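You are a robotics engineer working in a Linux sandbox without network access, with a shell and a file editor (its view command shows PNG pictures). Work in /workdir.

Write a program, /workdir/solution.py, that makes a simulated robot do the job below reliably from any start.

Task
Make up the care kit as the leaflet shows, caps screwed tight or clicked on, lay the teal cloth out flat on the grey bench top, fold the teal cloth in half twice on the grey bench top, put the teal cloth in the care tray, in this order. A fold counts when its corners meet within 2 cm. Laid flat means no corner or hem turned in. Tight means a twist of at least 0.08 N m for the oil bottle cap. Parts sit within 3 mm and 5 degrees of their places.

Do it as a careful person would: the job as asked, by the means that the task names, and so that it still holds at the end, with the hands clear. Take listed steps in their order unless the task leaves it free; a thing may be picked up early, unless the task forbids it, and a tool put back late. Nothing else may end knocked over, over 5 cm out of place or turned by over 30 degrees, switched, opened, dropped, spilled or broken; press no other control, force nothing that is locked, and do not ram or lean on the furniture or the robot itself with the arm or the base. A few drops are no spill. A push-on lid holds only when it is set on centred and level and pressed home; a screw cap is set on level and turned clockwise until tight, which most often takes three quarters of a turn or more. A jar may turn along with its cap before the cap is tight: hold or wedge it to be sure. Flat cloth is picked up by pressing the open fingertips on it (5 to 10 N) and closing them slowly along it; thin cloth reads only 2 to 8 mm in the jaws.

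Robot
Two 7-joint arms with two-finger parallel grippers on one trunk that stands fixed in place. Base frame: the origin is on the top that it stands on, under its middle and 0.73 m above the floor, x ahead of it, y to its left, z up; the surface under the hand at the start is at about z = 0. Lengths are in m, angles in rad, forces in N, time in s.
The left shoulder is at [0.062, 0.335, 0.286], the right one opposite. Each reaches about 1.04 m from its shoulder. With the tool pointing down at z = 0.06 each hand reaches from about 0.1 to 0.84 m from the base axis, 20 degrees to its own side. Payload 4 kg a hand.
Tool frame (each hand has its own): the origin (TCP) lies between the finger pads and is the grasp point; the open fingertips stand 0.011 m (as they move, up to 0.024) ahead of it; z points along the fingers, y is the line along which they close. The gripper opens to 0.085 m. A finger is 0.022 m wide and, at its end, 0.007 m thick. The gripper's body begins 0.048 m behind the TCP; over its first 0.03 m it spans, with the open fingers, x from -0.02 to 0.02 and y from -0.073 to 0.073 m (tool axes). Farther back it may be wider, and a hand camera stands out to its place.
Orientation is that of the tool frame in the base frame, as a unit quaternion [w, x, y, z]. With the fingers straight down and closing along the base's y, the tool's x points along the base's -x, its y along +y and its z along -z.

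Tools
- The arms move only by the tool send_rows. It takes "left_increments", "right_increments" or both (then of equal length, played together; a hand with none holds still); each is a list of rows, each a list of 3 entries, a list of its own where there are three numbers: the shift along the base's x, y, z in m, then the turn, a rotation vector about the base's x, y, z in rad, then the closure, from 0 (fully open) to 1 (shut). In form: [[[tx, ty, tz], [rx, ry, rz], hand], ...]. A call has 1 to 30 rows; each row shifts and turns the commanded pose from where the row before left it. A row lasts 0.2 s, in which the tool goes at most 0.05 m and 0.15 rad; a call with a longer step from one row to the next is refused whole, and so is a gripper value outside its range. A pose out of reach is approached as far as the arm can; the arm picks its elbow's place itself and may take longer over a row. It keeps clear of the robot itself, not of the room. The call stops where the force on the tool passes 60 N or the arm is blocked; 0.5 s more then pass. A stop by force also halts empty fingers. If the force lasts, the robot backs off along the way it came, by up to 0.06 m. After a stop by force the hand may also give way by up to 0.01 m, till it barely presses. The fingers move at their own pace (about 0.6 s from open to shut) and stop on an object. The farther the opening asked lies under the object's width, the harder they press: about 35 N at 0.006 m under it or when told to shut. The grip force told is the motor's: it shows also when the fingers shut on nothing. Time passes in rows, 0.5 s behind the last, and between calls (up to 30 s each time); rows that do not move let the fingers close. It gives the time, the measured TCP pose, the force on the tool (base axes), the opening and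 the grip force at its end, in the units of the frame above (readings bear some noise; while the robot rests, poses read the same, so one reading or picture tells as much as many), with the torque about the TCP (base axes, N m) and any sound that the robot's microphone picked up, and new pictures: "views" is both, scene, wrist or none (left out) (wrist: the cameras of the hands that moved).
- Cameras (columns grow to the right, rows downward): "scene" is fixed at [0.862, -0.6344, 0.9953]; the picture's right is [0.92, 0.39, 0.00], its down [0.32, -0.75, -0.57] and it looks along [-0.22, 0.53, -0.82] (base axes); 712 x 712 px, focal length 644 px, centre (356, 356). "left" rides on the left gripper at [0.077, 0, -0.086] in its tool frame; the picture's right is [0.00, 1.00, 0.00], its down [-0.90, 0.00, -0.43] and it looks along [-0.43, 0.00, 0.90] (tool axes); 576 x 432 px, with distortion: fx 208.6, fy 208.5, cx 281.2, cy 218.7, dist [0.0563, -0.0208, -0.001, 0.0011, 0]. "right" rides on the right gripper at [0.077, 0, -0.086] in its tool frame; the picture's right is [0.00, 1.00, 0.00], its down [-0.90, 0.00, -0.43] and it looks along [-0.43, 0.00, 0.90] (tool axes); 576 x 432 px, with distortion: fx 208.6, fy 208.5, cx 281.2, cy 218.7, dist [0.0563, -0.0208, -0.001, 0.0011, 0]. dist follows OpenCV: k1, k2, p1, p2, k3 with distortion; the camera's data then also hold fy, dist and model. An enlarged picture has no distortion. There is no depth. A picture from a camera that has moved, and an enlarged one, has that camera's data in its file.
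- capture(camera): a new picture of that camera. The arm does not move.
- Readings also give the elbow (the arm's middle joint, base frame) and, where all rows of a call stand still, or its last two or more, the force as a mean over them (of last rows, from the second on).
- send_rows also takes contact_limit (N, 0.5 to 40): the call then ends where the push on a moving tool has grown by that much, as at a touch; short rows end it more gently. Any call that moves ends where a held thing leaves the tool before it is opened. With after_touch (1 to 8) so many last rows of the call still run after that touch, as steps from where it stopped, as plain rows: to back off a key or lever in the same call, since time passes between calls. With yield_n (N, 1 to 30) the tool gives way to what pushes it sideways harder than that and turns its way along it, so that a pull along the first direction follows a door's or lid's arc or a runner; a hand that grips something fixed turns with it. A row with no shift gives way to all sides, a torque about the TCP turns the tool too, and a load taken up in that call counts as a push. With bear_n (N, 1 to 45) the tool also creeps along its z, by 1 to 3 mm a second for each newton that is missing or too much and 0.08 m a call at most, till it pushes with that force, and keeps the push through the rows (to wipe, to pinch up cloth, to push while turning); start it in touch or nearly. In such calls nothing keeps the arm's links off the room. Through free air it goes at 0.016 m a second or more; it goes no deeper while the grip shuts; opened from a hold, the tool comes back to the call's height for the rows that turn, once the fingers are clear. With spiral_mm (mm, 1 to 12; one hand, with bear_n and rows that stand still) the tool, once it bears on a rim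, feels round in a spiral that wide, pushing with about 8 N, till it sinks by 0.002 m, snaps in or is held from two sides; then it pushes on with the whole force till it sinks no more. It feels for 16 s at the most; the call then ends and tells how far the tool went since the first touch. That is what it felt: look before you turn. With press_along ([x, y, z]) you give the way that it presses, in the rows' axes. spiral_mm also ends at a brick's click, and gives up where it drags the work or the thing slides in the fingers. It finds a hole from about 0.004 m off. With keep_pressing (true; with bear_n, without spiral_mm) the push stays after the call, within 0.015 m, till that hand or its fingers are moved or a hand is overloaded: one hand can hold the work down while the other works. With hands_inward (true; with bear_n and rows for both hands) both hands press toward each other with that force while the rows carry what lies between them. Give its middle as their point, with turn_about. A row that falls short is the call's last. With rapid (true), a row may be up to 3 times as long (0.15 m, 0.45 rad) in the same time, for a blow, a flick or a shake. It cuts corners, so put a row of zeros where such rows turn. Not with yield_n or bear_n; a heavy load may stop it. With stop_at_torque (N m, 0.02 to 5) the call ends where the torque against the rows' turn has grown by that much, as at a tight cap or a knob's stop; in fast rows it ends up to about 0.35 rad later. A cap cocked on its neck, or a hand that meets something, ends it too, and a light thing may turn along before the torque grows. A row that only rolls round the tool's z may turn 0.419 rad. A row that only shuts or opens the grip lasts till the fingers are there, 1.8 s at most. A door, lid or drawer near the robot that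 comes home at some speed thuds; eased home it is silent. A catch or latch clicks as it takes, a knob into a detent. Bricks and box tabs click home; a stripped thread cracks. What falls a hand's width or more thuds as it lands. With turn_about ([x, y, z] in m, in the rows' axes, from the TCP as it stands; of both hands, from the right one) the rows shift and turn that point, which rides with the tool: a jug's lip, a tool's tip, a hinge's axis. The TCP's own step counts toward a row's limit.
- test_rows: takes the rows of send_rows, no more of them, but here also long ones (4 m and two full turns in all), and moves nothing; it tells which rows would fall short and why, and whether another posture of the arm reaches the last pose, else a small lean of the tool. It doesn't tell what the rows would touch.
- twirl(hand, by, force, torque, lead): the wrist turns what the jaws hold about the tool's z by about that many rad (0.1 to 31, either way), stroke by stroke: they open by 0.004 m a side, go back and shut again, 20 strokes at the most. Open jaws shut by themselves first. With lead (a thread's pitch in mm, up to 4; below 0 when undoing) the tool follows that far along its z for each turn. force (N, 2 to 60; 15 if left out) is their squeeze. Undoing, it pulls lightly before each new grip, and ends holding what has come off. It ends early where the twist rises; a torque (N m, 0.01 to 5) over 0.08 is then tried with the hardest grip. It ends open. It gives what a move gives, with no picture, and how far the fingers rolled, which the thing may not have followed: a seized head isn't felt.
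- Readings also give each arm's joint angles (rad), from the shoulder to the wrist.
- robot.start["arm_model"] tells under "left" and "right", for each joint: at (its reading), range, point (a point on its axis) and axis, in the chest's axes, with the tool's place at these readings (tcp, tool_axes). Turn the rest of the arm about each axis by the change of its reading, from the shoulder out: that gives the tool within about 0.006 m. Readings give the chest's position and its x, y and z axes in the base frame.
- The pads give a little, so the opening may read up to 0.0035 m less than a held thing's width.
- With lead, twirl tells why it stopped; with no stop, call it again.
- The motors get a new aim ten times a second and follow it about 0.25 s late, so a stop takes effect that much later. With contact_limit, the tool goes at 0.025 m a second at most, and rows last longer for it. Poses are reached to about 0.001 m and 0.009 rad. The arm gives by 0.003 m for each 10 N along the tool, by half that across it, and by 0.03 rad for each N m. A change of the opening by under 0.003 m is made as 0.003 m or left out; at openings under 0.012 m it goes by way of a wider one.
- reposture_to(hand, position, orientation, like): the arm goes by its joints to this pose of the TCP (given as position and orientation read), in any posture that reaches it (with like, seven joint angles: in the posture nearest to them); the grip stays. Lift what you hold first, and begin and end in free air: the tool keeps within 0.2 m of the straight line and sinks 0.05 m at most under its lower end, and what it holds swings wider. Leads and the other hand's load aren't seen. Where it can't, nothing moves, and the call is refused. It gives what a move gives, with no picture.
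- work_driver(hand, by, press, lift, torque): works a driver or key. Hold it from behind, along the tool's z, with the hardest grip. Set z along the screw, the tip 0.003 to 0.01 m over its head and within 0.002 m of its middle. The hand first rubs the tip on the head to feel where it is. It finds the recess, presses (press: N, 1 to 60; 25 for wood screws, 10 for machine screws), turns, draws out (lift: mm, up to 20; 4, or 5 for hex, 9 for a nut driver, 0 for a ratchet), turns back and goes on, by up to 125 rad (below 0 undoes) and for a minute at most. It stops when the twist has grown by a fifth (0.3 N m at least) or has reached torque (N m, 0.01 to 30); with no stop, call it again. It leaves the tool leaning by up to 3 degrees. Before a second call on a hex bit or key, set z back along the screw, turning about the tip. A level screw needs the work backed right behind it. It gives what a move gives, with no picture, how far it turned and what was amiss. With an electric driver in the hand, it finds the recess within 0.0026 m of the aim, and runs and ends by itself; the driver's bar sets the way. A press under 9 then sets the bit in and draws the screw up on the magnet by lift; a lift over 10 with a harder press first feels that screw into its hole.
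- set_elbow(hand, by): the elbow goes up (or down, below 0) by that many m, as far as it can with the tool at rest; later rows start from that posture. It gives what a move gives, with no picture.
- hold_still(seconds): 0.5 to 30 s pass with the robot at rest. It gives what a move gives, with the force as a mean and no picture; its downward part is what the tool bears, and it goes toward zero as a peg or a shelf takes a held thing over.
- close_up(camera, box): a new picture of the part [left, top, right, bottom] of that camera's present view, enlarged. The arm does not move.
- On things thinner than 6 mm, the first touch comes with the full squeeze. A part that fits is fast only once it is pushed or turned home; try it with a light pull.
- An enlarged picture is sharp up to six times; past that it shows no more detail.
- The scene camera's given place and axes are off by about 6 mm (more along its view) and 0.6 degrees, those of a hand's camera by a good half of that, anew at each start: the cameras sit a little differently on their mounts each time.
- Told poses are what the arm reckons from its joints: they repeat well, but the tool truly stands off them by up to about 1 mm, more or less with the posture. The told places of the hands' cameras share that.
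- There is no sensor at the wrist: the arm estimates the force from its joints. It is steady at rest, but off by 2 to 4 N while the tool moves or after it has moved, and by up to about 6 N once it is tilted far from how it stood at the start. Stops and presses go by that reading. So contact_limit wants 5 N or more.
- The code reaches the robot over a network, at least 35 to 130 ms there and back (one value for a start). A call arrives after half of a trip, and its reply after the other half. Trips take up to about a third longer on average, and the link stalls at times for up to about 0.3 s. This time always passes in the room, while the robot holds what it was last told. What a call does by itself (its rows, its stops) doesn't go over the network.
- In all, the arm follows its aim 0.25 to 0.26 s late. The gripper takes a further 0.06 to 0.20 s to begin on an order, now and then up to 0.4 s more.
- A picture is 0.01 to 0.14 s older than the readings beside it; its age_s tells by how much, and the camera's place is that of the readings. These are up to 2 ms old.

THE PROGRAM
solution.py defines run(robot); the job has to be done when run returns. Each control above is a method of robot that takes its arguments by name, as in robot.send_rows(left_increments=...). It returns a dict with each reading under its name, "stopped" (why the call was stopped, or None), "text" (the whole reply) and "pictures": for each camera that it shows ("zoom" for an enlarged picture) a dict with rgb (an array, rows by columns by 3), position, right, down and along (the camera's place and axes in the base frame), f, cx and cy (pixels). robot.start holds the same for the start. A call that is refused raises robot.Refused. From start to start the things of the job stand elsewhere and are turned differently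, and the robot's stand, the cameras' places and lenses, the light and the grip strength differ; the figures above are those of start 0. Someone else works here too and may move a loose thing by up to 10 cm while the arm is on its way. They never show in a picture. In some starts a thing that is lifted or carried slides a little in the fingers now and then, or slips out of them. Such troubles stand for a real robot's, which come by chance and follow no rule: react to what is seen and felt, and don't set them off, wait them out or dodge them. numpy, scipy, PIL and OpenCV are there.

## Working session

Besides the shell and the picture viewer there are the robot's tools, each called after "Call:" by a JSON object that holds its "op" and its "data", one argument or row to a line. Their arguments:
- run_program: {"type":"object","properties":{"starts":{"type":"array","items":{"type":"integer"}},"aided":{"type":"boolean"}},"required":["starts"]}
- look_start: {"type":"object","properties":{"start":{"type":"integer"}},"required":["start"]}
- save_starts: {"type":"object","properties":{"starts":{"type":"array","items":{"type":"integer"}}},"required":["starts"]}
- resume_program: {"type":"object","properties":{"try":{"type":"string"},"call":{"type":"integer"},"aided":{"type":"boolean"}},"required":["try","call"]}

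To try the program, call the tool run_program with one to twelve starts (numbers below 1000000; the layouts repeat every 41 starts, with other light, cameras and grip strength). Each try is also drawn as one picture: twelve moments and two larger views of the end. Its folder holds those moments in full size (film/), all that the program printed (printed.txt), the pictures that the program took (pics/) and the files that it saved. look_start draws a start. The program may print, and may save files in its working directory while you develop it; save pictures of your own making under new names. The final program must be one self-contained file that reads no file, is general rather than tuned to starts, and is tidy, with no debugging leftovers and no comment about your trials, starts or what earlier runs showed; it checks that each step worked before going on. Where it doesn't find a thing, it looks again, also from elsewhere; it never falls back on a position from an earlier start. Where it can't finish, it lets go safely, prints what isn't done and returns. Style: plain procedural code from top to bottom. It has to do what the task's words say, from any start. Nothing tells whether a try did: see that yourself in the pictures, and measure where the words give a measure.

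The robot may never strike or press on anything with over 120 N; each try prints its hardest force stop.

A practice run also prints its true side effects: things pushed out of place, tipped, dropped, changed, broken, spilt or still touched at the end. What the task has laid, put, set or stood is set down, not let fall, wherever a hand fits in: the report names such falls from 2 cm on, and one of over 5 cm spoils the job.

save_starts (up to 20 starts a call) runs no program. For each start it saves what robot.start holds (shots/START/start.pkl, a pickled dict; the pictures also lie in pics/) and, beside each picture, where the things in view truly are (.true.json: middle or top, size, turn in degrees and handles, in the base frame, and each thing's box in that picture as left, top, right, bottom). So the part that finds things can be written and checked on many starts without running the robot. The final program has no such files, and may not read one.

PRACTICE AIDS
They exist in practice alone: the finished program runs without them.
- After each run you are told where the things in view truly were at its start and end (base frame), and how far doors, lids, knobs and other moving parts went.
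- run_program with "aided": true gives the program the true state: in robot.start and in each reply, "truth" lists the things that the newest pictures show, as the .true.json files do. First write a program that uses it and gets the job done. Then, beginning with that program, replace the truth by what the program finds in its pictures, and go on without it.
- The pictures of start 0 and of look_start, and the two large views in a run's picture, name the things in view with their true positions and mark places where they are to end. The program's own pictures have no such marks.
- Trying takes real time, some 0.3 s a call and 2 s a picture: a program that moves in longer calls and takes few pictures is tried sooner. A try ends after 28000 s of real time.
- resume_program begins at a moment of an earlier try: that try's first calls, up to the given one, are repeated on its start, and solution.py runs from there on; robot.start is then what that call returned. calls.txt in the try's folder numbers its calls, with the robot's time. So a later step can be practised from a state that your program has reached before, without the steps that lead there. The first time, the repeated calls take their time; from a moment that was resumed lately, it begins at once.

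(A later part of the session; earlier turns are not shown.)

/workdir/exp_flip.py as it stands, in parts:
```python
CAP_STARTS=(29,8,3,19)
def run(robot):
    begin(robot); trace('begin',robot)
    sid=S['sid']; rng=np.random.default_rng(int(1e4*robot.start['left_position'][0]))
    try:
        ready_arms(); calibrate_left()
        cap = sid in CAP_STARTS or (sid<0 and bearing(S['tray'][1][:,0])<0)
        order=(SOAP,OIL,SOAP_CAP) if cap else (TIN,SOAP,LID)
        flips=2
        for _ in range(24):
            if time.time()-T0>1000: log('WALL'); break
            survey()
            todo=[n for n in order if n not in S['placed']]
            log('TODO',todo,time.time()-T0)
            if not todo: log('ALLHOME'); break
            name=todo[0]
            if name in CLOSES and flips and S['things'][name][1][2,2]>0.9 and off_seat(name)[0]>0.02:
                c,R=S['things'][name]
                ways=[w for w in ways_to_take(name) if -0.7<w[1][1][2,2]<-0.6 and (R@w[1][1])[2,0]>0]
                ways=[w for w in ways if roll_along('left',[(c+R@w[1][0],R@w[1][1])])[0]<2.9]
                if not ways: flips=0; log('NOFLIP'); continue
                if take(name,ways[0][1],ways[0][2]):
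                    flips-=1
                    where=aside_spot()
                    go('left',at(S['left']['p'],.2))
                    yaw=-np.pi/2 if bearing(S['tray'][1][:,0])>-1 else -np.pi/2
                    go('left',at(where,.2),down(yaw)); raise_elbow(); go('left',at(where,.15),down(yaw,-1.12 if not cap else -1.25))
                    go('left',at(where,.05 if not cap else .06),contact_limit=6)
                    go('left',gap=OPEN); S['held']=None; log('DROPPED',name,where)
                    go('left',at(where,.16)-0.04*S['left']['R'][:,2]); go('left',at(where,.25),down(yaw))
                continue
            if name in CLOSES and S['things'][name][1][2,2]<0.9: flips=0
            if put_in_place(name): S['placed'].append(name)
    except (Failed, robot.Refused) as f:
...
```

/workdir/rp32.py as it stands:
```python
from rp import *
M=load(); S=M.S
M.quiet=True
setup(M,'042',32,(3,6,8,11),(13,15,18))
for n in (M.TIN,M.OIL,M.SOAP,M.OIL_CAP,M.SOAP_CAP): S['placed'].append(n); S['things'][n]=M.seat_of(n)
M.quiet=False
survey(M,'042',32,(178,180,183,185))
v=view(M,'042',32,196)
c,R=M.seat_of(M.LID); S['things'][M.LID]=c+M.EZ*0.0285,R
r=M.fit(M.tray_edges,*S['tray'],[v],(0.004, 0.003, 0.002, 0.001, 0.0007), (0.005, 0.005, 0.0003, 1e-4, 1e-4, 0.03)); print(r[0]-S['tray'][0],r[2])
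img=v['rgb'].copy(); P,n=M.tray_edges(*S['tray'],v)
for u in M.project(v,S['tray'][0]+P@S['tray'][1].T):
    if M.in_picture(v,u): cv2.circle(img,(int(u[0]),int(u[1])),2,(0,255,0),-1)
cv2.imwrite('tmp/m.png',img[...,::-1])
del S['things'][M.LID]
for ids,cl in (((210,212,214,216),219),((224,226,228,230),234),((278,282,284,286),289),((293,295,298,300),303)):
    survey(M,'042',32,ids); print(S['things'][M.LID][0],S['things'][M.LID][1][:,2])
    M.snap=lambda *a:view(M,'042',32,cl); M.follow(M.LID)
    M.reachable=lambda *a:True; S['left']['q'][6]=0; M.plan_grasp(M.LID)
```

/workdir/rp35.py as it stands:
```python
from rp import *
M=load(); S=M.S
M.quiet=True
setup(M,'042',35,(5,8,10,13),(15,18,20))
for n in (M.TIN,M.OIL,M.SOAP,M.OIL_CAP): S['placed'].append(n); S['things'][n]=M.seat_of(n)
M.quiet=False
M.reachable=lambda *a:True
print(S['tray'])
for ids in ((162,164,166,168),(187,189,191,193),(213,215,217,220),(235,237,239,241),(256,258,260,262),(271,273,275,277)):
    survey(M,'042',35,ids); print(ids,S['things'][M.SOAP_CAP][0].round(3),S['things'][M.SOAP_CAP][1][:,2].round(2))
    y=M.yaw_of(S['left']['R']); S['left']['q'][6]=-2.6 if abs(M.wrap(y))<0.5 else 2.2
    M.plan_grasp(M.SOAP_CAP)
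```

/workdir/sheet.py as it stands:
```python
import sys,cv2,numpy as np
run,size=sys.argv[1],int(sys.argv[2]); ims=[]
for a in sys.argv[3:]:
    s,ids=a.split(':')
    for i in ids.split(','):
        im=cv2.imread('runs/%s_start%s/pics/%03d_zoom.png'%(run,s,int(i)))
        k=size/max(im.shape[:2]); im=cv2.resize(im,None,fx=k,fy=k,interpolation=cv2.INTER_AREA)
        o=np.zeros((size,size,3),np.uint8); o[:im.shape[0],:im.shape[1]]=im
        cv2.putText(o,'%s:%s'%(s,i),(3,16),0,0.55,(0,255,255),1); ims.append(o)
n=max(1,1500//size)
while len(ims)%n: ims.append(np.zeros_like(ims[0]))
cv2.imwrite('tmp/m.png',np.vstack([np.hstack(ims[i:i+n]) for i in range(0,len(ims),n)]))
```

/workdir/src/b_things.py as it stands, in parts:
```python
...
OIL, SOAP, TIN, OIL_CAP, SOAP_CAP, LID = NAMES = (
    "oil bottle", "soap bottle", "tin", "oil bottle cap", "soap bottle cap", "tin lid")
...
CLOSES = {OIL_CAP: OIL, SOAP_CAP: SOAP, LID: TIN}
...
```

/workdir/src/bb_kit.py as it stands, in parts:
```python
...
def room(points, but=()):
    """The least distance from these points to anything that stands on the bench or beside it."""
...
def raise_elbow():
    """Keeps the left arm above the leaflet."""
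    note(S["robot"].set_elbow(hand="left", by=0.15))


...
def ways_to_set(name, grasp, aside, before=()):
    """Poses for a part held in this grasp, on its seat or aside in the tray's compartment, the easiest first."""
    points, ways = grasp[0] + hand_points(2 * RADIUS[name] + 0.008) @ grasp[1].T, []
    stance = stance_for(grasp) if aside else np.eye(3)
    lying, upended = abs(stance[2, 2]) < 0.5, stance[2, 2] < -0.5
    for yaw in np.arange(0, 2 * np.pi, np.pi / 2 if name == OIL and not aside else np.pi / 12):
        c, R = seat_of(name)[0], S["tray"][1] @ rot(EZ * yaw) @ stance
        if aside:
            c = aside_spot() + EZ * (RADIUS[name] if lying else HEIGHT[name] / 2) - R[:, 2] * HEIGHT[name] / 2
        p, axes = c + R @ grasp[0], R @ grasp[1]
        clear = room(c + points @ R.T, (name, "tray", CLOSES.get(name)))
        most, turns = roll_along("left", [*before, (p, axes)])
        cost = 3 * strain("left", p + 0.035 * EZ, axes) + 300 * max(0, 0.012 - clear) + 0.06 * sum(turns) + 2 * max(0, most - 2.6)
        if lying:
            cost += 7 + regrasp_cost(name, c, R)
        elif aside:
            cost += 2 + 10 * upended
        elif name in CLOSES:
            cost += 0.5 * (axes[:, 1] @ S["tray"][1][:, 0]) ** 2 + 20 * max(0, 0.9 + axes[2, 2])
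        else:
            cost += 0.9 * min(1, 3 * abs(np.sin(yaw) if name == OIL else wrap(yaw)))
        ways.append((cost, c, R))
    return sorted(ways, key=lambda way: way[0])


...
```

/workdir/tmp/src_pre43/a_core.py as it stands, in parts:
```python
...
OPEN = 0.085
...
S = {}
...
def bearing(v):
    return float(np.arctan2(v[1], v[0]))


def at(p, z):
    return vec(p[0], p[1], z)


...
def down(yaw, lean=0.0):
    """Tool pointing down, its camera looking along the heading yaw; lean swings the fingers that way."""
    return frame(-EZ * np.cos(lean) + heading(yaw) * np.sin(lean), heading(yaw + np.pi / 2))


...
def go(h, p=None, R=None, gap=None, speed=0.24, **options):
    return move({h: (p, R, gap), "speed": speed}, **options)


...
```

```bash
cd /workdir; python3 - <<'E'
def sub(f,a,b):
    s=open(f).read(); assert s.count(a)==1,(f,a,s.count(a)); open(f,'w').write(s.replace(a,b))
sub('src/bb_kit.py','''        clear = room(c + points @ R.T, (name, "tray", CLOSES.get(name)))
''','''        clear = room(c + points @ R.T, (name, "tray", CLOSES.get(name)))
        if aside:
            clear = min(clear, room(c + points[60:] @ R.T, [name]) + 0.004)
''')
s=open('exp_flip.py').read()
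a=s.index("                    yaw=-np.pi/2 if"); b=s.index("                continue\n            if name in CLOSES and S['things'][name][1][2,2]<0.9")
s=s[:a]+'''                    yaw=-1.5*np.pi
                    go('left',at(where,.2),down(yaw)); raise_elbow(); go('left',at(where,.17),down(yaw,1.3 if cap else 1.2))
                    go('left',at(where,.13))
                    go('left',gap=OPEN); S['held']=None; log('DROPPED',name,where)
                    go('left',at(where,.2)); go('left',at(where,.25),down(yaw))
'''+s[b:]
s=s.replace("flips=2","flips=3").replace(">1000: log('WALL')",">840: log('WALL')")
s=s.replace("order=(SOAP,OIL,SOAP_CAP) if cap else (TIN,SOAP,LID)","order=(SOAP,SOAP_CAP) if cap else (TIN,LID)")
s=s.replace("cap = sid in CAP_STARTS or (sid<0 and bearing(S['tray'][1][:,0])<0)","cap = -0.5<bearing(S['tray'][1][:,0])<-0.05")
open('exp_flip.py','w').write(s)
E
cat >> rp35.py <<'E'
E
(timeout 100 python3 rp32.py 2>&1 | grep -E "PLAN|Error" ) & (timeout 100 python3 rp35.py 2>&1 | grep -E "PLAN|Error" > tmp/o35); wait; cat tmp/o35; ./build.sh exp_flip.py
```

```text
   PLAN tin lid 9.34 132.0 0.074 True [-0.4916, -0.1518, -0.8575] 17.161
   PLAN tin lid 9.283 132.0 0.074 True [-0.4689, -0.1429, -0.8716] -163.049
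   PLAN tin lid 10.714 132.0 0.074 True [0.0035, 0.7432, -0.6691] 89.728
   PLAN tin lid 10.753 132.0 0.074 True [0.5873, 0.4554, -0.6691] -142.212
   PLAN soap bottle cap 0.595 12.0 0.046 False [0.2063, -0.0263, -0.9781] -7.263
   PLAN soap bottle cap 12.681 132.0 0.046 True [0.4422, -0.5814, -0.6829] -53.756
   PLAN soap bottle cap 9.33 90.0 0.046 True [0.0088, -0.0296, -0.9995] -73.359
   PLAN soap bottle cap 9.164 90.0 0.046 True [0.0061, -0.0191, -0.9998] -252.148
   PLAN soap bottle cap 13.242 90.0 0.046 True [0.0031, -0.0105, -0.9999] -73.736
   PLAN soap bottle cap 9.224 90.0 0.046 True [0.0009, -0.0092, -1.0] -84.18
2374 solution.py
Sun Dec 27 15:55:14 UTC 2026
```

Call:
{"op": "run_program", "data": {
  "starts": [114,247,259,248,246,258,117,275,249,158],
  "aided": true
}}

```text
start 114: the program ran to its end; ended at 230 s after 133 calls; force stops 0; side effects: none; picture: runs/044_start114/film.png
truly, at the start (base frame, m): care tray middle [0.518, 0.227, 0.015], turned 6.0 degrees; beeswax tin middle [0.644, 0.442, 0.028], turned -129.0 degrees; wood soap bottle middle [0.558, 0.452, 0.054], turned 87.0 degrees; worktop oil bottle middle [0.474, 0.456, 0.061], turned 87.0 degrees; oil bottle cap middle [0.478, 0.53, 0.017], turned 87.0 degrees; soap bottle cap middle [0.5, 0.596, 0.01], turned -30.0 degrees; beeswax tin lid middle [0.618, 0.621, 0.007], turned -40.0 degrees; teal cloth middle [0.526, -0.01, 0.022], its own corners [[0.561, -0.117, 0.001], [0.564, -0.015, 0.001], [0.431, 0.075, 0.001], [0.552, -0.049, 0.042]], 17% lying open; grey bench top top [0.34, 0.113, 0.0], turned 90.0 degrees; care tray top [0.522, 0.193, 0.006], turned 6.0 degrees; pilot drill battery release button middle [0.271, 0.941, 0.191], slid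 to -0.0 (shut 0.0, open 0.004); cabinet screwdriver battery release button middle [0.14, 0.931, 0.191], slid to -0.0 (shut 0.0, open 0.004); blue quick clamp middle [0.495, 0.934, 0.163], turned 90.0 degrees; pilot drill middle [0.269, 1.009, 0.288], turned 2.0 degrees; pilot drill battery middle [0.269, 1.0, 0.176], turned 2.0 degrees; cabinet screwdriver battery middle [0.14, 0.99, 0.176], turned 0.0 degrees
truly, at the end (base frame, m): care tray middle [0.518, 0.227, 0.015], turned 6.0 degrees; beeswax tin middle [0.565, 0.329, 0.026], turned 9.0 degrees; wood soap bottle middle [0.558, 0.452, 0.054], turned 87.0 degrees; worktop oil bottle middle [0.474, 0.456, 0.061], turned 87.0 degrees; oil bottle cap middle [0.478, 0.53, 0.017], turned 87.0 degrees; soap bottle cap middle [0.5, 0.596, 0.01], turned -30.0 degrees; beeswax tin lid middle [0.565, 0.329, 0.043], turned -113.0 degrees; teal cloth middle [0.526, -0.01, 0.022], its own corners [[0.561, -0.117, 0.001], [0.564, -0.015, 0.001], [0.431, 0.075, 0.001], [0.552, -0.049, 0.042]], 18% lying open; grey bench top top [0.34, 0.113, 0.0], turned 90.0 degrees; care tray top [0.522, 0.193, 0.006], turned 6.0 degrees; care goods board middle [0.56, 0.487, 0.004], turned 87.0 degrees; worktop care leaflet middle [0.256, 0.112, 0.133], turned 89.0 degrees; laser bracket middle [0.76, 0.723, 0.311], slid to -0.0 (shut 0.0, open 0.16)
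truly, parts that move: pilot drill battery release button slides from 0 (shut) to 4 (open) mm: -0 at the start, -0 to -0 on the way, -0 at the end; cabinet screwdriver battery release button slides from 0 (shut) to 4 (open) mm: -0 at the start, -0 to -0 on the way, -0 at the end; laser bracket slides from 0 (shut) to 160 (open) mm: -0 at the start, -0 to -0 on the way, -0 at the end; laser pole crank turns from 0 (shut) to 2880 (open) degrees: -0 at the start, -0 to -0 on the way, -0 at the end; blue quick clamp sliding jaw slides from 0 (shut) to 120 (open) mm: 70 at the start, 70 to 70 on the way, 70 at the end; blue quick clamp lever turns from 0 (shut) to 24 (open) degrees: -0 at the start, -0 to -0 on the way, -0 at the end

start 247: the program ran to its end; ended at 268 s after 153 calls; force stops 0; side effects: none; picture: runs/044_start247/film.png
truly, at the start (base frame, m): care tray middle [0.51, 0.302, 0.015], turned 3.0 degrees; beeswax tin middle [0.644, 0.518, 0.028], turned 90.0 degrees; wood soap bottle middle [0.543, 0.498, 0.054], turned 166.0 degrees; worktop oil bottle middle [0.402, 0.519, 0.05], turned -90.0 degrees; oil bottle cap middle [0.49, 0.476, 0.014], turned 15.0 degrees; soap bottle cap middle [0.587, 0.57, 0.018], turned -74.0 degrees; beeswax tin lid middle [0.566, 0.67, 0.007], turned 134.0 degrees; teal cloth middle [0.559, 0.095, 0.02], its own corners [[0.616, 0.002, 0.002], [0.604, 0.099, 0.007], [0.438, 0.151, 0.004], [0.611, 0.097, 0.008]], 17% lying open; grey bench top top [0.34, 0.162, 0.0], turned 90.0 degrees; care tray top [0.511, 0.267, 0.006], turned 3.0 degrees; worktop care leaflet middle [0.26, 0.162, 0.133], turned 90.0 degrees; care goods board middle [0.56, 0.55, 0.004], turned 90.0 degrees; laser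 bracket middle [0.76, 0.773, 0.311], slid to -0.0 (shut 0.0, open 0.16); beige shorts middle [0.217, 0.605, 0.037], its own corners (two of the hem, then the upper outer ends) [[0.226, 0.656, 0.005], [0.107, 0.649, 0.005], [0.094, 0.54, 0.009], [0.243, 0.515, 0.007]], the middle of its top edge [0.139, 0.586, 0.005], 19% lying open; clothes tub middle [0.204, 0.611, 0.03], turned 180.0 degrees
truly, at the end (base frame, m): care tray middle [0.51, 0.302, 0.015], turned 3.0 degrees; beeswax tin middle [0.563, 0.403, 0.026], turned -31.0 degrees; wood soap bottle middle [0.543, 0.498, 0.054], turned 166.0 degrees; worktop oil bottle middle [0.402, 0.519, 0.05], turned -90.0 degrees; oil bottle cap middle [0.49, 0.476, 0.014], turned 15.0 degrees; soap bottle cap middle [0.587, 0.57, 0.018], turned -74.0 degrees; beeswax tin lid middle [0.563, 0.403, 0.043], turned -47.0 degrees; teal cloth middle [0.559, 0.095, 0.02], its own corners [[0.616, 0.002, 0.002], [0.604, 0.099, 0.007], [0.438, 0.151, 0.004], [0.611, 0.097, 0.008]], 17% lying open; grey bench top top [0.34, 0.162, 0.0], turned 90.0 degrees; care tray top [0.512, 0.267, 0.006], turned 3.0 degrees; care goods board middle [0.56, 0.55, 0.004], turned 90.0 degrees; laser bracket middle [0.76, 0.773, 0.311], slid to -0.0 (shut 0.0, open 0.16); worktop care leaflet middle [0.26, 0.162, 0.133], turned 90.0 degrees
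truly, parts that move: laser bracket slides from 0 (shut) to 160 (open) mm: -0 at the start, -0 to -0 on the way, -0 at the end; laser pole crank turns from 0 (shut) to 2880 (open) degrees: -0 at the start, -0 to -0 on the way, -0 at the end; blue quick clamp release tab slides from 0 (shut) to 4 (open) mm: -0 at the start, -0 to -0 on the way, -0 at the end; blue quick clamp sliding jaw slides from 0 (shut) to 120 (open) mm: 70 at the start, 70 to 70 on the way, 70 at the end

start 259: the program ran to its end; ended at 168 s after 106 calls; force stops 0; side effects: none; picture: runs/044_start259/film.png
truly, at the start (base frame, m): care tray middle [0.547, 0.239, 0.015], turned -6.0 degrees; beeswax tin middle [0.655, 0.446, 0.028], turned -129.0 degrees; wood soap bottle middle [0.538, 0.443, 0.054], turned -13.0 degrees; worktop oil bottle middle [0.475, 0.48, 0.061], turned 153.0 degrees; oil bottle cap middle [0.467, 0.572, 0.014], turned -67.0 degrees; soap bottle cap middle [0.545, 0.548, 0.018], turned -145.0 degrees; beeswax tin lid middle [0.613, 0.582, 0.011], turned -4.0 degrees; teal cloth middle [0.588, 0.032, 0.022], its own corners [[0.641, -0.058, 0.001], [0.612, 0.039, 0.001], [0.487, 0.11, 0.001], [0.633, 0.023, 0.045]], 16% lying open; grey bench top top [0.34, 0.113, 0.0], turned 90.0 degrees; care tray top [0.543, 0.204, 0.006], turned -6.0 degrees; worktop care leaflet middle [0.26, 0.112, 0.133], turned 90.0 degrees; care goods board middle [0.56, 0.5, 0.004], turned 90.0 degrees; beige shorts middle [0.217, 0.555, 0.037], its own corners (two of the hem, then the upper outer ends) [[0.226, 0.606, 0.005], [0.107, 0.599, 0.005], [0.094, 0.49, 0.009], [0.244, 0.465, 0.007]], the middle of its top edge [0.139, 0.536, 0.005], 19%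 lying open; clothes tub middle [0.205, 0.561, 0.03], turned -180.0 degrees
truly, at the end (base frame, m): care tray middle [0.547, 0.239, 0.015], turned -6.0 degrees; beeswax tin middle [0.655, 0.446, 0.028], turned -129.0 degrees; wood soap bottle middle [0.552, 0.337, 0.052], turned -69.0 degrees; worktop oil bottle middle [0.475, 0.48, 0.061], turned 153.0 degrees; oil bottle cap middle [0.467, 0.572, 0.014], turned -67.0 degrees; soap bottle cap middle [0.552, 0.337, 0.095], turned -107.0 degrees; beeswax tin lid middle [0.613, 0.582, 0.011], turned -4.0 degrees; teal cloth middle [0.588, 0.032, 0.022], its own corners [[0.641, -0.058, 0.001], [0.612, 0.039, 0.001], [0.487, 0.11, 0.001], [0.633, 0.023, 0.045]], 16% lying open; grey bench top top [0.34, 0.113, 0.0], turned 90.0 degrees; care tray top [0.543, 0.204, 0.006], turned -6.0 degrees; care goods board middle [0.56, 0.5, 0.004], turned 90.0 degrees; worktop care leaflet middle [0.26, 0.112, 0.133], turned 90.0 degrees; laser bracket middle [0.76, 0.723, 0.311], slid to -0.0 (shut 0.0, open 0.16)
truly, parts that move: laser bracket slides from 0 (shut) to 160 (open) mm: -0 at the start, -0 to -0 on the way, -0 at the end; laser pole crank turns from 0 (shut) to 2880 (open) degrees: -0 at the start, -0 to -0 on the way, -0 at the end; blue quick clamp release tab slides from 0 (shut) to 4 (open) mm: -0 at the start, -0 to -0 on the way, -0 at the end

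start 248: the program ran to its end; ended at 240 s after 147 calls; force stops 0; side effects: none; picture: runs/044_start248/film.png
truly, at the start (base frame, m): care tray middle [0.532, 0.308, 0.015], turned 91.0 degrees; beeswax tin middle [0.644, 0.468, 0.028], turned 90.0 degrees; wood soap bottle middle [0.56, 0.464, 0.054], turned 90.0 degrees; worktop oil bottle middle [0.492, 0.455, 0.061], turned 135.0 degrees; oil bottle cap middle [0.495, 0.531, 0.017], turned 126.0 degrees; soap bottle cap middle [0.502, 0.612, 0.01], turned 169.0 degrees; beeswax tin lid middle [0.623, 0.58, 0.012], turned 44.0 degrees; teal cloth middle [0.571, 0.004, 0.021], its own corners [[0.606, -0.1, 0.001], [0.588, -0.011, 0.002], [0.482, 0.106, 0.001], [0.61, -0.014, 0.035]], 19% lying open; grey bench top top [0.34, 0.113, 0.0], turned 90.0 degrees; care tray top [0.567, 0.308, 0.006], turned 91.0 degrees; worktop care leaflet middle [0.26, 0.112, 0.133], turned 90.0 degrees; care goods board middle [0.56, 0.5, 0.004], turned 90.0 degrees; laser bracket middle [0.76, 0.723, 0.311], slid to -0.0 (shut 0.0, open 0.16); beige shorts middle [0.217, 0.555, 0.037], its own corners (two of the hem, then the upper outer ends) [[0.226, 0.606, 0.005], [0.107, 0.599, 0.005], [0.094, 0.49, 0.009], [0.244, 0.465, 0.007]], the middle of its top edge [0.139, 0.536, 0.005], 19% lying open; clothes tub middle [0.205, 0.561, 0.03], turned -180.0 degrees
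truly, at the end (base frame, m): care tray middle [0.533, 0.308, 0.015], turned 91.0 degrees; beeswax tin middle [0.435, 0.363, 0.026], turned 80.0 degrees; wood soap bottle middle [0.56, 0.464, 0.054], turned 90.0 degrees; worktop oil bottle middle [0.492, 0.455, 0.061], turned 135.0 degrees; oil bottle cap middle [0.495, 0.531, 0.017], turned 126.0 degrees; soap bottle cap middle [0.502, 0.612, 0.01], turned 169.0 degrees; beeswax tin lid middle [0.435, 0.363, 0.043], turned 44.0 degrees; teal cloth middle [0.571, 0.004, 0.021], its own corners [[0.606, -0.1, 0.001], [0.588, -0.011, 0.002], [0.482, 0.106, 0.001], [0.61, -0.014, 0.035]], 19% lying open; grey bench top top [0.34, 0.113, 0.0], turned 90.0 degrees; care tray top [0.568, 0.308, 0.006], turned 91.0 degrees; care goods board middle [0.56, 0.5, 0.004], turned 90.0 degrees; laser bracket middle [0.76, 0.723, 0.311], slid to -0.0 (shut 0.0, open 0.16); beige shorts middle [0.217, 0.555, 0.037], its own corners (two of the hem, then the upper outer ends) [[0.226, 0.606, 0.005], [0.107, 0.599, 0.005], [0.094, 0.49, 0.009], [0.244, 0.465, 0.007]], the middle of its top edge [0.139, 0.536, 0.005], 19% lying open
truly, parts that move: laser bracket slides from 0 (shut) to 160 (open) mm: -0 at the start, -0 to -0 on the way, -0 at the end; laser pole crank turns from 0 (shut) to 2880 (open) degrees: -0 at the start, -0 to -0 on the way, -0 at the end; blue quick clamp release tab slides from 0 (shut) to 4 (open) mm: -0 at the start, -0 to -0 on the way, -0 at the end; blue quick clamp sliding jaw slides from 0 (shut) to 120 (open) mm: 70 at the start, 70 to 70 on the way, 70 at the end

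start 246: the program ran to its end; ended at 228 s after 133 calls; force stops 0; side effects: none; picture: runs/044_start246/film.png
truly, at the start (base frame, m): care tray middle [0.551, 0.288, 0.015], turned 82.0 degrees; beeswax tin middle [0.685, 0.477, 0.028], turned -174.0 degrees; wood soap bottle middle [0.551, 0.453, 0.054], turned 161.0 degrees; worktop oil bottle middle [0.49, 0.464, 0.061], turned 92.0 degrees; oil bottle cap middle [0.442, 0.526, 0.015], turned -42.0 degrees; soap bottle cap middle [0.55, 0.516, 0.018], turned 160.0 degrees; beeswax tin lid middle [0.62, 0.582, 0.012], turned 62.0 degrees; teal cloth middle [0.516, -0.014, 0.019], its own corners [[0.54, -0.124, 0.001], [0.534, -0.014, 0.001], [0.412, 0.083, 0.011], [0.575, -0.045, 0.001]], 24% lying open; grey bench top top [0.34, 0.113, 0.0], turned 90.0 degrees; care tray top [0.586, 0.284, 0.006], turned 82.0 degrees; worktop care leaflet middle [0.26, 0.112, 0.133], turned 90.0 degrees; care goods board middle [0.573, 0.503, 0.004], turned 92.0 degrees; beige shorts middle [0.217, 0.555, 0.037], its own corners (two of the hem, then the upper outer ends) [[0.226, 0.606, 0.005], [0.107, 0.599, 0.005], [0.094, 0.49, 0.009], [0.244, 0.465, 0.007]], the middle of its top edge [0.139, 0.536, 0.005], 19% lying open; clothes tub middle [0.205, 0.561, 0.03], turned -180.0 degrees; laser bracket middle [0.76, 0.723, 0.311], slid to -0.0 (shut 0.0, open 0.16)
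truly, at the end (base frame, m): care tray middle [0.551, 0.288, 0.015], turned 82.0 degrees; beeswax tin middle [0.463, 0.359, 0.026], turned 90.0 degrees; wood soap bottle middle [0.551, 0.453, 0.054], turned 161.0 degrees; worktop oil bottle middle [0.49, 0.464, 0.061], turned 92.0 degrees; oil bottle cap middle [0.442, 0.526, 0.015], turned -42.0 degrees; soap bottle cap middle [0.55, 0.516, 0.018], turned 160.0 degrees; beeswax tin lid middle [0.463, 0.359, 0.043], turned 26.0 degrees; teal cloth middle [0.516, -0.014, 0.019], its own corners [[0.54, -0.124, 0.001], [0.534, -0.014, 0.001], [0.412, 0.083, 0.011], [0.575, -0.045, 0.001]], 24% lying open; grey bench top top [0.34, 0.113, 0.0], turned 90.0 degrees; care tray top [0.586, 0.284, 0.006], turned 82.0 degrees; care goods board middle [0.573, 0.503, 0.004], turned 92.0 degrees; laser bracket middle [0.76, 0.723, 0.311], slid to -0.0 (shut 0.0, open 0.16); beige shorts middle [0.217, 0.555, 0.037], its own corners (two of the hem, then the upper outer ends) [[0.226, 0.606, 0.005], [0.107, 0.599, 0.005], [0.094, 0.49, 0.009], [0.244, 0.465, 0.007]], the middle of its top edge [0.139, 0.536, 0.005], 19% lying open
truly, parts that move: laser bracket slides from 0 (shut) to 160 (open) mm: -0 at the start, -0 to -0 on the way, -0 at the end; laser pole crank turns from 0 (shut) to 2880 (open) degrees: -0 at the start, -0 to -0 on the way, -0 at the end; blue quick clamp release tab slides from 0 (shut) to 4 (open) mm: -0 at the start, -0 to -0 on the way, -0 at the end; blue quick clamp sliding jaw slides from 0 (shut) to 120 (open) mm: 70 at the start, 70 to 70 on the way, 70 at the end

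start 258: the program ran to its end; ended at 428 s after 250 calls; force stops 0; side effects: none; picture: runs/044_start258/film.png
truly, at the start (base frame, m): care tray middle [0.516, 0.238, 0.015], turned -85.0 degrees; beeswax tin middle [0.689, 0.518, 0.026], turned 75.0 degrees; wood soap bottle middle [0.526, 0.443, 0.054], turned 168.0 degrees; worktop oil bottle middle [0.62, 0.442, 0.061], turned 21.0 degrees; oil bottle cap middle [0.457, 0.483, 0.017], turned 159.0 degrees; soap bottle cap middle [0.6, 0.614, 0.01], turned -81.0 degrees; beeswax tin lid middle [0.537, 0.541, 0.015], turned -49.0 degrees; teal cloth middle [0.502, -0.002, 0.02], its own corners [[0.537, -0.11, 0.001], [0.511, -0.012, 0.002], [0.402, 0.063, 0.001], [0.544, -0.01, 0.04]], 19% lying open; grey bench top top [0.34, 0.112, 0.0], turned 90.0 degrees; care tray top [0.481, 0.235, 0.006], turned -85.0 degrees; care goods board middle [0.552, 0.496, 0.004], turned 88.0 degrees; worktop care leaflet middle [0.26, 0.112, 0.133], turned 90.0 degrees; laser bracket middle [0.76, 0.723, 0.311], slid to -0.0 (shut 0.0, open 0.16); beige shorts middle [0.217, 0.555, 0.037], its own corners (two of the hem, then the upper outer ends) [[0.227, 0.606, 0.005], [0.107, 0.599, 0.005], [0.095, 0.49, 0.009], [0.244, 0.465, 0.007]], the middle of its top edge [0.14, 0.536, 0.005], 19% lying open; clothes tub middle [0.205, 0.561, 0.03], turned 180.0 degrees; laser pole crank middle [0.823, 0.78, 0.2], turned to -0.0 degrees (shut 0.0, open 2880.0)
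truly, at the end (base frame, m): care tray middle [0.516, 0.238, 0.015], turned -85.0 degrees; beeswax tin middle [0.619, 0.189, 0.026], turned -176.0 degrees; wood soap bottle middle [0.526, 0.443, 0.054], turned 168.0 degrees; worktop oil bottle middle [0.62, 0.442, 0.061], turned 21.0 degrees; oil bottle cap middle [0.457, 0.483, 0.017], turned 159.0 degrees; soap bottle cap middle [0.6, 0.614, 0.01], turned -81.0 degrees; beeswax tin lid middle [0.619, 0.189, 0.043], turned 134.0 degrees; teal cloth middle [0.502, -0.002, 0.02], its own corners [[0.537, -0.11, 0.001], [0.511, -0.012, 0.002], [0.402, 0.063, 0.001], [0.544, -0.01, 0.04]], 19% lying open; grey bench top top [0.34, 0.112, 0.0], turned 90.0 degrees; care tray top [0.481, 0.235, 0.006], turned -85.0 degrees; care goods board middle [0.552, 0.496, 0.004], turned 88.0 degrees; worktop care leaflet middle [0.26, 0.112, 0.133], turned 90.0 degrees
truly, parts that move: laser bracket slides from 0 (shut) to 160 (open) mm: -0 at the start, -0 to -0 on the way, -0 at the end; laser pole crank turns from 0 (shut) to 2880 (open) degrees: -0 at the start, -0 to -0 on the way, -0 at the end; blue quick clamp release tab slides from 0 (shut) to 4 (open) mm: -0 at the start, -0 to -0 on the way, -0 at the end

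start 117: the program ran to its end; ended at 222 s after 131 calls; force stops 0; side effects: none; picture: runs/044_start117/film.png
truly, at the start (base frame, m): care tray middle [0.508, 0.23, 0.015], turned -13.0 degrees; beeswax tin middle [0.642, 0.503, 0.028], turned 32.0 degrees; wood soap bottle middle [0.552, 0.436, 0.054], turned -127.0 degrees; worktop oil bottle middle [0.457, 0.48, 0.061], turned 28.0 degrees; oil bottle cap middle [0.45, 0.558, 0.017], turned -126.0 degrees; soap bottle cap middle [0.628, 0.576, 0.014], turned -94.0 degrees; beeswax tin lid middle [0.559, 0.615, 0.007], turned 36.0 degrees; teal cloth middle [0.513, -0.02, 0.022], its own corners [[0.546, -0.123, 0.001], [0.545, -0.021, 0.001], [0.426, 0.051, 0.001], [0.543, -0.049, 0.056]], 18% lying open; grey bench top top [0.34, 0.113, 0.0], turned 90.0 degrees; care tray top [0.5, 0.196, 0.006], turned -13.0 degrees; worktop care leaflet middle [0.26, 0.112, 0.133], turned 90.0 degrees; care goods board middle [0.56, 0.5, 0.004], turned 90.0 degrees; laser bracket middle [0.76, 0.723, 0.311], slid to -0.0 (shut 0.0, open 0.16); beige shorts middle [0.217, 0.555, 0.037], its own corners (two of the hem, then the upper outer ends) [[0.226, 0.606, 0.005], [0.107, 0.599, 0.005], [0.094, 0.49, 0.009], [0.244, 0.465, 0.007]], the middle of its top edge [0.139, 0.536, 0.005], 19% lying open; clothes tub middle [0.205, 0.561, 0.03], turned -180.0 degrees
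truly, at the end (base frame, m): care tray middle [0.508, 0.23, 0.015], turned -13.0 degrees; beeswax tin middle [0.642, 0.503, 0.028], turned 32.0 degrees; wood soap bottle middle [0.526, 0.326, 0.052], turned 61.0 degrees; worktop oil bottle middle [0.457, 0.48, 0.061], turned 28.0 degrees; oil bottle cap middle [0.45, 0.558, 0.017], turned -126.0 degrees; soap bottle cap middle [0.526, 0.326, 0.095], turned -56.0 degrees; beeswax tin lid middle [0.559, 0.615, 0.007], turned 36.0 degrees; teal cloth middle [0.51, -0.019, 0.019], its own corners [[0.546, -0.123, 0.001], [0.545, -0.021, 0.001], [0.426, 0.051, 0.001], [0.523, -0.04, 0.039]], 19% lying open; grey bench top top [0.34, 0.113, 0.0], turned 90.0 degrees; care tray top [0.5, 0.196, 0.006], turned -13.0 degrees; care goods board middle [0.56, 0.5, 0.004], turned 90.0 degrees; laser bracket middle [0.76, 0.723, 0.311], slid to -0.0 (shut 0.0, open 0.16); beige shorts middle [0.217, 0.555, 0.037], its own corners (two of the hem, then the upper outer ends) [[0.226, 0.606, 0.005], [0.107, 0.599, 0.005], [0.094, 0.49, 0.009], [0.244, 0.465, 0.007]], the middle of its top edge [0.139, 0.536, 0.005], 19% lying open
truly, parts that move: laser bracket slides from 0 (shut) to 160 (open) mm: -0 at the start, -0 to -0 on the way, -0 at the end; laser pole crank turns from 0 (shut) to 2880 (open) degrees: -0 at the start, -0 to -0 on the way, -0 at the end; blue quick clamp release tab slides from 0 (shut) to 4 (open) mm: -0 at the start, -0 to -0 on the way, -0 at the end; blue quick clamp sliding jaw slides from 0 (shut) to 120 (open) mm: 70 at the start, 70 to 70 on the way, 70 at the end

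start 275: the program ran to its end; ended at 232 s after 145 calls; force stops 0; side effects: none; picture: runs/044_start275/film.png
truly, at the start (base frame, m): care tray middle [0.549, 0.266, 0.015], turned 8.0 degrees; beeswax tin middle [0.676, 0.493, 0.028], turned 33.0 degrees; wood soap bottle middle [0.554, 0.451, 0.054], turned -161.0 degrees; worktop oil bottle middle [0.397, 0.518, 0.054], turned -90.0 degrees; oil bottle cap middle [0.494, 0.573, 0.014], turned -172.0 degrees; soap bottle cap middle [0.567, 0.589, 0.013], turned -1.0 degrees; beeswax tin lid middle [0.64, 0.586, 0.011], turned -61.0 degrees; teal cloth middle [0.575, 0.013, 0.018], its own corners [[0.641, -0.086, 0.001], [0.6, 0.0, 0.002], [0.46, 0.068, 0.001], [0.631, 0.044, 0.001]], 23% lying open; grey bench top top [0.34, 0.113, 0.0], turned 90.0 degrees; care tray top [0.553, 0.232, 0.006], turned 8.0 degrees; worktop care leaflet middle [0.26, 0.112, 0.133], turned 90.0 degrees; care goods board middle [0.56, 0.5, 0.004], turned 90.0 degrees; laser bracket middle [0.76, 0.723, 0.311], slid to -0.0 (shut 0.0, open 0.16); beige shorts middle [0.216, 0.555, 0.037], its own corners (two of the hem, then the upper outer ends) [[0.226, 0.606, 0.005], [0.105, 0.599, 0.005], [0.093, 0.49, 0.009], [0.243, 0.466, 0.007]], the middle of its top edge [0.138, 0.537, 0.005], 19% lying open; clothes tub middle [0.204, 0.561, 0.03], turned -180.0 degrees; laser pole crank middle [0.822, 0.78, 0.2], turned to -0.0 degrees (shut 0.0, open 2880.0)
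truly, at the end (base frame, m): care tray middle [0.549, 0.266, 0.015], turned 8.0 degrees; beeswax tin middle [0.594, 0.371, 0.026], turned 4.0 degrees; wood soap bottle middle [0.554, 0.451, 0.054], turned -161.0 degrees; worktop oil bottle middle [0.397, 0.518, 0.054], turned -90.0 degrees; oil bottle cap middle [0.494, 0.573, 0.014], turned -172.0 degrees; soap bottle cap middle [0.639, 0.674, 0.013], turned -141.0 degrees; beeswax tin lid middle [0.594, 0.371, 0.043], turned 124.0 degrees; teal cloth middle [0.575, 0.014, 0.018], its own corners [[0.641, -0.086, 0.001], [0.6, 0.0, 0.002], [0.46, 0.068, 0.001], [0.631, 0.05, 0.001]], 23% lying open; grey bench top top [0.34, 0.113, 0.0], turned 90.0 degrees; care tray top [0.554, 0.232, 0.006], turned 8.0 degrees; care goods board middle [0.56, 0.5, 0.004], turned 90.0 degrees; worktop care leaflet middle [0.26, 0.112, 0.133], turned 90.0 degrees; laser bracket middle [0.76, 0.723, 0.311], slid to -0.0 (shut 0.0, open 0.16)
truly, parts that move: laser bracket slides from 0 (shut) to 160 (open) mm: -0 at the start, -0 to -0 on the way, -0 at the end; laser pole crank turns from 0 (shut) to 2880 (open) degrees: -0 at the start, -0 to -0 on the way, -0 at the end; blue quick clamp release tab slides from 0 (shut) to 4 (open) mm: -0 at the start, -0 to -0 on the way, -0 at the end; blue quick clamp sliding jaw slides from 0 (shut) to 120 (open) mm: 70 at the start, 70 to 70 on the way, 70 at the end

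start 249: the program ran to its end; ended at 425 s after 253 calls; force stops 0; side effects: none; picture: runs/044_start249/film.png
truly, at the start (base frame, m): care tray middle [0.564, 0.303, 0.015], turned 98.0 degrees; beeswax tin middle [0.694, 0.55, 0.026], turned -90.0 degrees; wood soap bottle middle [0.56, 0.464, 0.054], turned 90.0 degrees; worktop oil bottle middle [0.476, 0.464, 0.061], turned 90.0 degrees; oil bottle cap middle [0.444, 0.518, 0.017], turned 32.0 degrees; soap bottle cap middle [0.614, 0.62, 0.01], turned -170.0 degrees; beeswax tin lid middle [0.528, 0.57, 0.013], turned -32.0 degrees; teal cloth middle [0.506, -0.011, 0.021], its own corners [[0.542, -0.131, 0.004], [0.509, -0.019, 0.001], [0.405, 0.068, 0.001], [0.566, -0.012, 0.011]], 21% lying open; grey bench top top [0.34, 0.113, 0.0], turned 90.0 degrees; care tray top [0.598, 0.308, 0.006], turned 98.0 degrees; worktop care leaflet middle [0.26, 0.112, 0.133], turned 90.0 degrees; care goods board middle [0.56, 0.5, 0.004], turned 90.0 degrees; beige shorts middle [0.217, 0.555, 0.037], its own corners (two of the hem, then the upper outer ends) [[0.226, 0.606, 0.005], [0.107, 0.599, 0.005], [0.094, 0.49, 0.009], [0.244, 0.465, 0.007]], the middle of its top edge [0.139, 0.536, 0.005], 19% lying open; clothes tub middle [0.205, 0.561, 0.03], turned -180.0 degrees; laser bracket middle [0.76, 0.723, 0.311], slid to -0.0 (shut 0.0, open 0.16)
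truly, at the end (base frame, m): care tray middle [0.564, 0.303, 0.015], turned 98.0 degrees; beeswax tin middle [0.459, 0.347, 0.026], turned 103.0 degrees; wood soap bottle middle [0.56, 0.464, 0.054], turned 90.0 degrees; worktop oil bottle middle [0.476, 0.464, 0.061], turned 90.0 degrees; oil bottle cap middle [0.444, 0.518, 0.017], turned 32.0 degrees; soap bottle cap middle [0.614, 0.62, 0.01], turned -170.0 degrees; beeswax tin lid middle [0.459, 0.347, 0.043], turned 79.0 degrees; teal cloth middle [0.506, -0.011, 0.021], its own corners [[0.542, -0.131, 0.004], [0.509, -0.019, 0.001], [0.405, 0.068, 0.001], [0.566, -0.012, 0.011]], 21% lying open; grey bench top top [0.34, 0.113, 0.0], turned 90.0 degrees; care tray top [0.598, 0.308, 0.006], turned 98.0 degrees; care goods board middle [0.56, 0.5, 0.004], turned 90.0 degrees; worktop care leaflet middle [0.26, 0.112, 0.133], turned 90.0 degrees; laser bracket middle [0.76, 0.723, 0.311], slid to 0.0 (shut 0.0, open 0.16)
truly, parts that move: laser bracket slides from 0 (shut) to 160 (open) mm: -0 at the start, -0 to -0 on the way, 0 at the end; laser pole crank turns from 0 (shut) to 2880 (open) degrees: -0 at the start, -0 to -0 on the way, 0 at the end; blue quick clamp release tab slides from 0 (shut) to 4 (open) mm: -0 at the start, -0 to -0 on the way, -0 at the end

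start 158: the program ran to its end; ended at 208 s after 129 calls; force stops 0; side effects: none; picture: runs/044_start158/film.png
truly, at the start (base frame, m): care tray middle [0.508, 0.23, 0.015], turned -13.0 degrees; beeswax tin middle [0.642, 0.503, 0.028], turned 32.0 degrees; wood soap bottle middle [0.552, 0.436, 0.054], turned -127.0 degrees; worktop oil bottle middle [0.457, 0.48, 0.061], turned 28.0 degrees; oil bottle cap middle [0.45, 0.558, 0.017], turned -126.0 degrees; soap bottle cap middle [0.628, 0.576, 0.014], turned -94.0 degrees; beeswax tin lid middle [0.559, 0.615, 0.007], turned 36.0 degrees; teal cloth middle [0.513, -0.02, 0.022], its own corners [[0.546, -0.124, 0.001], [0.545, -0.021, 0.001], [0.426, 0.051, 0.001], [0.543, -0.049, 0.056]], 18% lying open; grey bench top top [0.34, 0.112, 0.0], turned 90.0 degrees; care tray top [0.5, 0.196, 0.006], turned -13.0 degrees; care goods board middle [0.56, 0.5, 0.004], turned 90.0 degrees; worktop care leaflet middle [0.26, 0.112, 0.133], turned 90.0 degrees; beige shorts middle [0.217, 0.555, 0.037], its own corners (two of the hem, then the upper outer ends) [[0.227, 0.606, 0.005], [0.107, 0.599, 0.005], [0.095, 0.49, 0.009], [0.244, 0.465, 0.007]], the middle of its top edge [0.14, 0.536, 0.005], 19% lying open; clothes tub middle [0.205, 0.561, 0.03], turned 180.0 degrees; laser bracket middle [0.76, 0.723, 0.311], slid to -0.0 (shut 0.0, open 0.16)
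truly, at the end (base frame, m): care tray middle [0.508, 0.23, 0.015], turned -13.0 degrees; beeswax tin middle [0.642, 0.503, 0.028], turned 32.0 degrees; wood soap bottle middle [0.526, 0.326, 0.052], turned 65.0 degrees; worktop oil bottle middle [0.457, 0.48, 0.061], turned 28.0 degrees; oil bottle cap middle [0.45, 0.558, 0.017], turned -126.0 degrees; soap bottle cap middle [0.526, 0.326, 0.095], turned 154.0 degrees; beeswax tin lid middle [0.559, 0.615, 0.007], turned 36.0 degrees; teal cloth middle [0.513, -0.02, 0.022], its own corners [[0.546, -0.124, 0.001], [0.545, -0.021, 0.001], [0.426, 0.051, 0.001], [0.543, -0.049, 0.056]], 18% lying open; grey bench top top [0.34, 0.112, 0.0], turned 90.0 degrees; care tray top [0.5, 0.196, 0.006], turned -13.0 degrees; care goods board middle [0.56, 0.5, 0.004], turned 90.0 degrees; laser bracket middle [0.76, 0.723, 0.311], slid to -0.0 (shut 0.0, open 0.16); beige shorts middle [0.217, 0.555, 0.037], its own corners (two of the hem, then the upper outer ends) [[0.227, 0.606, 0.005], [0.107, 0.599, 0.005], [0.095, 0.49, 0.009], [0.244, 0.465, 0.007]], the middle of its top edge [0.14, 0.536, 0.005], 19% lying open
truly, parts that move: laser bracket slides from 0 (shut) to 160 (open) mm: -0 at the start, -0 to -0 on the way, -0 at the end; laser pole crank turns from 0 (shut) to 2880 (open) degrees: -0 at the start, -0 to -0 on the way, -0 at the end; blue quick clamp release tab slides from 0 (shut) to 4 (open) mm: -0 at the start, -0 to -0 on the way, -0 at the end; blue quick clamp sliding jaw slides from 0 (shut) to 120 (open) mm: 70 at the start, 70 to 70 on the way, 70 at the end
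```

```bash
cd /workdir; python3 strip.py solution.py 2>&1 | tail -1; for s in 114 247 259 248 246 258 117 275 249 158; do echo "== $s"; awk '/DROPPED|NOFLIP/{p=1} p' runs/044_start$s/log.txt | grep -E "^(DROPPED|NOFLIP|PLAN|DRAW|FOLLOW|GRIP|ALLHOME|WALL|FAILED|NOTFOUND|found (tin lid|soap bottle cap))" | awk '/^found/{match($0,/tilt [0-9.]+/); t=substr($0,RSTART+5,RLENGTH-5); printf "%s:%s(%s) ", ($2=="tin"?"L":"C"), t, $(NF-1); next} /^FOLLOW/{match($0,/ [0-9]\.[0-9]+ /); printf "F%s", substr($0,RSTART,5); printf " "; next} /^PLAN/{match($0,/ [0-9]+\.[0-9]+ [0-9.]+ [0-9.]+ (True|False)/); printf "| PLAN%s ", substr($0,RSTART,RLENGTH); next} {printf "%s ", $1}'; echo; done
```

```text
2178 lines
== 114
DROPPED L:180.0(180) C:0.0(0) | PLAN 10.865 132.0 0.0743 True F 0.66 F 0.76 GRIP L:88.9(90) C:0.0(0) | PLAN 4.0746 36.0 0.0743 False F 0.97 F 1.07 GRIP L:4.0(0) C:0.0(0) ALLHOME 
== 247
DROPPED L:174.4(180) C:5.4(0) | PLAN 10.6053 132.0 0.0743 True F 0.74 F 0.86 GRIP L:91.5(90) C:0.0(0) | PLAN 5.8241 48.0 0.0743 True F 0.95 F 1.04 GRIP L:0.0(0) C:0.0(0) | PLAN 1.0843 0.0 0.0743 False F 1.03 F 1.03 GRIP L:1.5(0) C:0.0(0) ALLHOME 
== 259
DROPPED L:11.3(11) C:88.7(90) | PLAN 6.5491 36.0 0.0459 False F 1.46 F 1.27 GRIP L:11.5(11) C:0.2(0) ALLHOME 
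== 248
DROPPED L:180.0(180) C:0.0(0) | PLAN 10.8299 132.0 0.0743 True F 0.74 F 0.75 GRIP L:89.4(90) C:0.0(0) | PLAN 4.0065 36.0 0.0743 False F 0.97 F 1.10 GRIP L:0.0(0) C:0.0(0) | PLAN 1.2674 0.0 0.0743 False F 1.12 F 1.01 GRIP L:3.4(0) C:0.0(0) ALLHOME 
== 246
DROPPED L:180.0(180) C:0.0(0) | PLAN 10.8196 132.0 0.0743 True F 0.65 F 0.70 GRIP L:89.4(90) C:0.0(0) | PLAN 4.0177 36.0 0.0743 False F 1.05 F 1.10 GRIP L:2.5(0) C:0.0(0) ALLHOME 
== 258
DROPPED L:163.2(180) C:0.0(0) | PLAN 9.2274 132.0 0.0743 True F 0.62 F 0.56 GRIP L:165.1(180) C:0.0(0) | PLAN 0.7388 0.0 0.0741 False F 1.5  F 1.49 GRIP L:162.2(180) C:0.0(0) | PLAN 9.3114 132.0 0.0743 True F 0.64 F 0.61 GRIP L:175.0(180) C:0.0(0) | PLAN 11.2214 132.0 0.0743 True F 0.89 F 0.92 GRIP L:90.5(90) C:0.0(0) | PLAN 5.8641 48.0 0.0743 True F 1.00 F 1.01 GRIP L:0.0(0) C:0.0(0) | PLAN 1.0042 0.0 0.0743 False F 1.18 F 1.15 GRIP L:0.0(0) C:0.0(0) | PLAN 1.0849 0.0 0.0743 False F 0.92 F 0.96 GRIP L:6.5(0) C:0.0(0) WALL 
== 117
DROPPED L:0.0(0) C:174.8(180) | PLAN 16.2626 132.0 0.0349 True F 1.06 F 1.06 GRIP L:0.0(0) C:88.5(90) | PLAN 6.4506 36.0 0.0459 False F 1.46 F 1.32 GRIP L:0.0(0) C:1.0(0) ALLHOME 
== 275
DROPPED L:16.3(164) C:92.0(90) F 0.28 L:160.6(164) C:91.7(90) | PLAN 9.1406 132.0 0.0743 True F 1.23 F 1.25 GRIP L:88.7(90) C:92.1(90) | PLAN 4.1414 36.0 0.0743 False F 1.06 F 1.05 GRIP L:0.9(0) C:93.0(90) ALLHOME 
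== 249
DROPPED L:180.0(180) C:0.0(0) | PLAN 10.8264 132.0 0.0743 True F 0.51 F 0.63 GRIP L:89.3(90) C:0.0(0) | PLAN 4.0 36.0 0.0743 False F 0.97 F 1.08 GRIP L:170.7(180) C:0.0(0) | PLAN 12.3581 132.0 0.0633 True F 0.31 L:172.6(180) C:0.0(0) | PLAN 11.6095 132.0 0.0743 True F 0.69 F 0.71 GRIP L:180.0(180) C:0.0(0) | PLAN 10.8322 132.0 0.0743 True F 0.55 F 0.69 GRIP L:89.3(90) C:0.0(0) | PLAN 5.1322 48.0 0.0743 True F 1.02 F 1.04 GRIP L:0.0(0) C:0.0(0) | PLAN 1.0664 0.0 0.0743 False F 1.05 F 1.06 GRIP L:3.1(0) C:0.0(0) ALLHOME 
== 158
DROPPED L:0.0(0) C:0.0(0) F 1.23 F 1.12 GRIP DROPPED L:0.0(0) C:88.1(90) | PLAN 6.3728 36.0 0.0459 False F 1.44 F 1.27 GRIP L:0.0(0) C:1.1(0) ALLHOME 
```

```bash
cd /workdir; A=""; for s in 33 36 37 30 34; do ids=$(ls runs/042_start$s/pics/*_zoom.png | sed 's/.*\///; s/_zoom.png//' | sort -n | tail -7 | head -3 | sed 's/^0*//' | tr '\n' ',' | sed 's/,$//'); A="$A $s:$ids"; done; echo $A; python3 sheet.py 042 500 $(echo $A | cut -d' ' -f1-3); awk '/ mv /{match($0,/F \[[^]]*\]/); f=substr($0,RSTART+3,RLENGTH-4); split(f,a,", "); m=sqrt(a[1]^2+a[2]^2); if (m>5 || /OFF/) print substr($0,1,210); next} /DROPPED|PLAN|GRIP/{print substr($0,1,100)}' runs/044_start114/log.txt | head -30; grep -n "TIME_ALLOWED" src/*.py
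```

```text
33:1081,1097,1100 36:435,456,458 37:781,801,803 30:368,383,385 34:629,646,648
PLAN tin 0.2335 0.0 0.0741 False [0.0001, 0.0, -1.0] 1.2079
GRIP tin 0.0537 [1.2, 0.1, 0.8]
GRIP tin lid 0.0547 [-0.2, 1.1, 0.8]
DROPPED tin lid [0.5234, 0.1881, 0.0059]
PLAN tin lid 10.865 132.0 0.0743 True [0.3255, 0.6681, -0.6691] -115.9792
GRIP tin lid 0.0544 [0.2, 0.0, 0.4]
PLAN tin lid 4.0746 36.0 0.0743 False [0.6465, 0.4673, -0.6031] -144.1364
GRIP tin lid 0.0544 [-0.2, 1.4, 0.2]
src/a_core.py:17:TIME_ALLOWED = 2500
src/c_cloth.py:502:    while S["clock"] < 1.1 * TIME_ALLOWED:
src/d_fold.py:376:    while S["clock"] < TIME_ALLOWED:
src/d_fold.py:381:        slack, again = float(np.interp(S["clock"] / TIME_ALLOWED, (0.5, 1), (0, 0.005))), True
```

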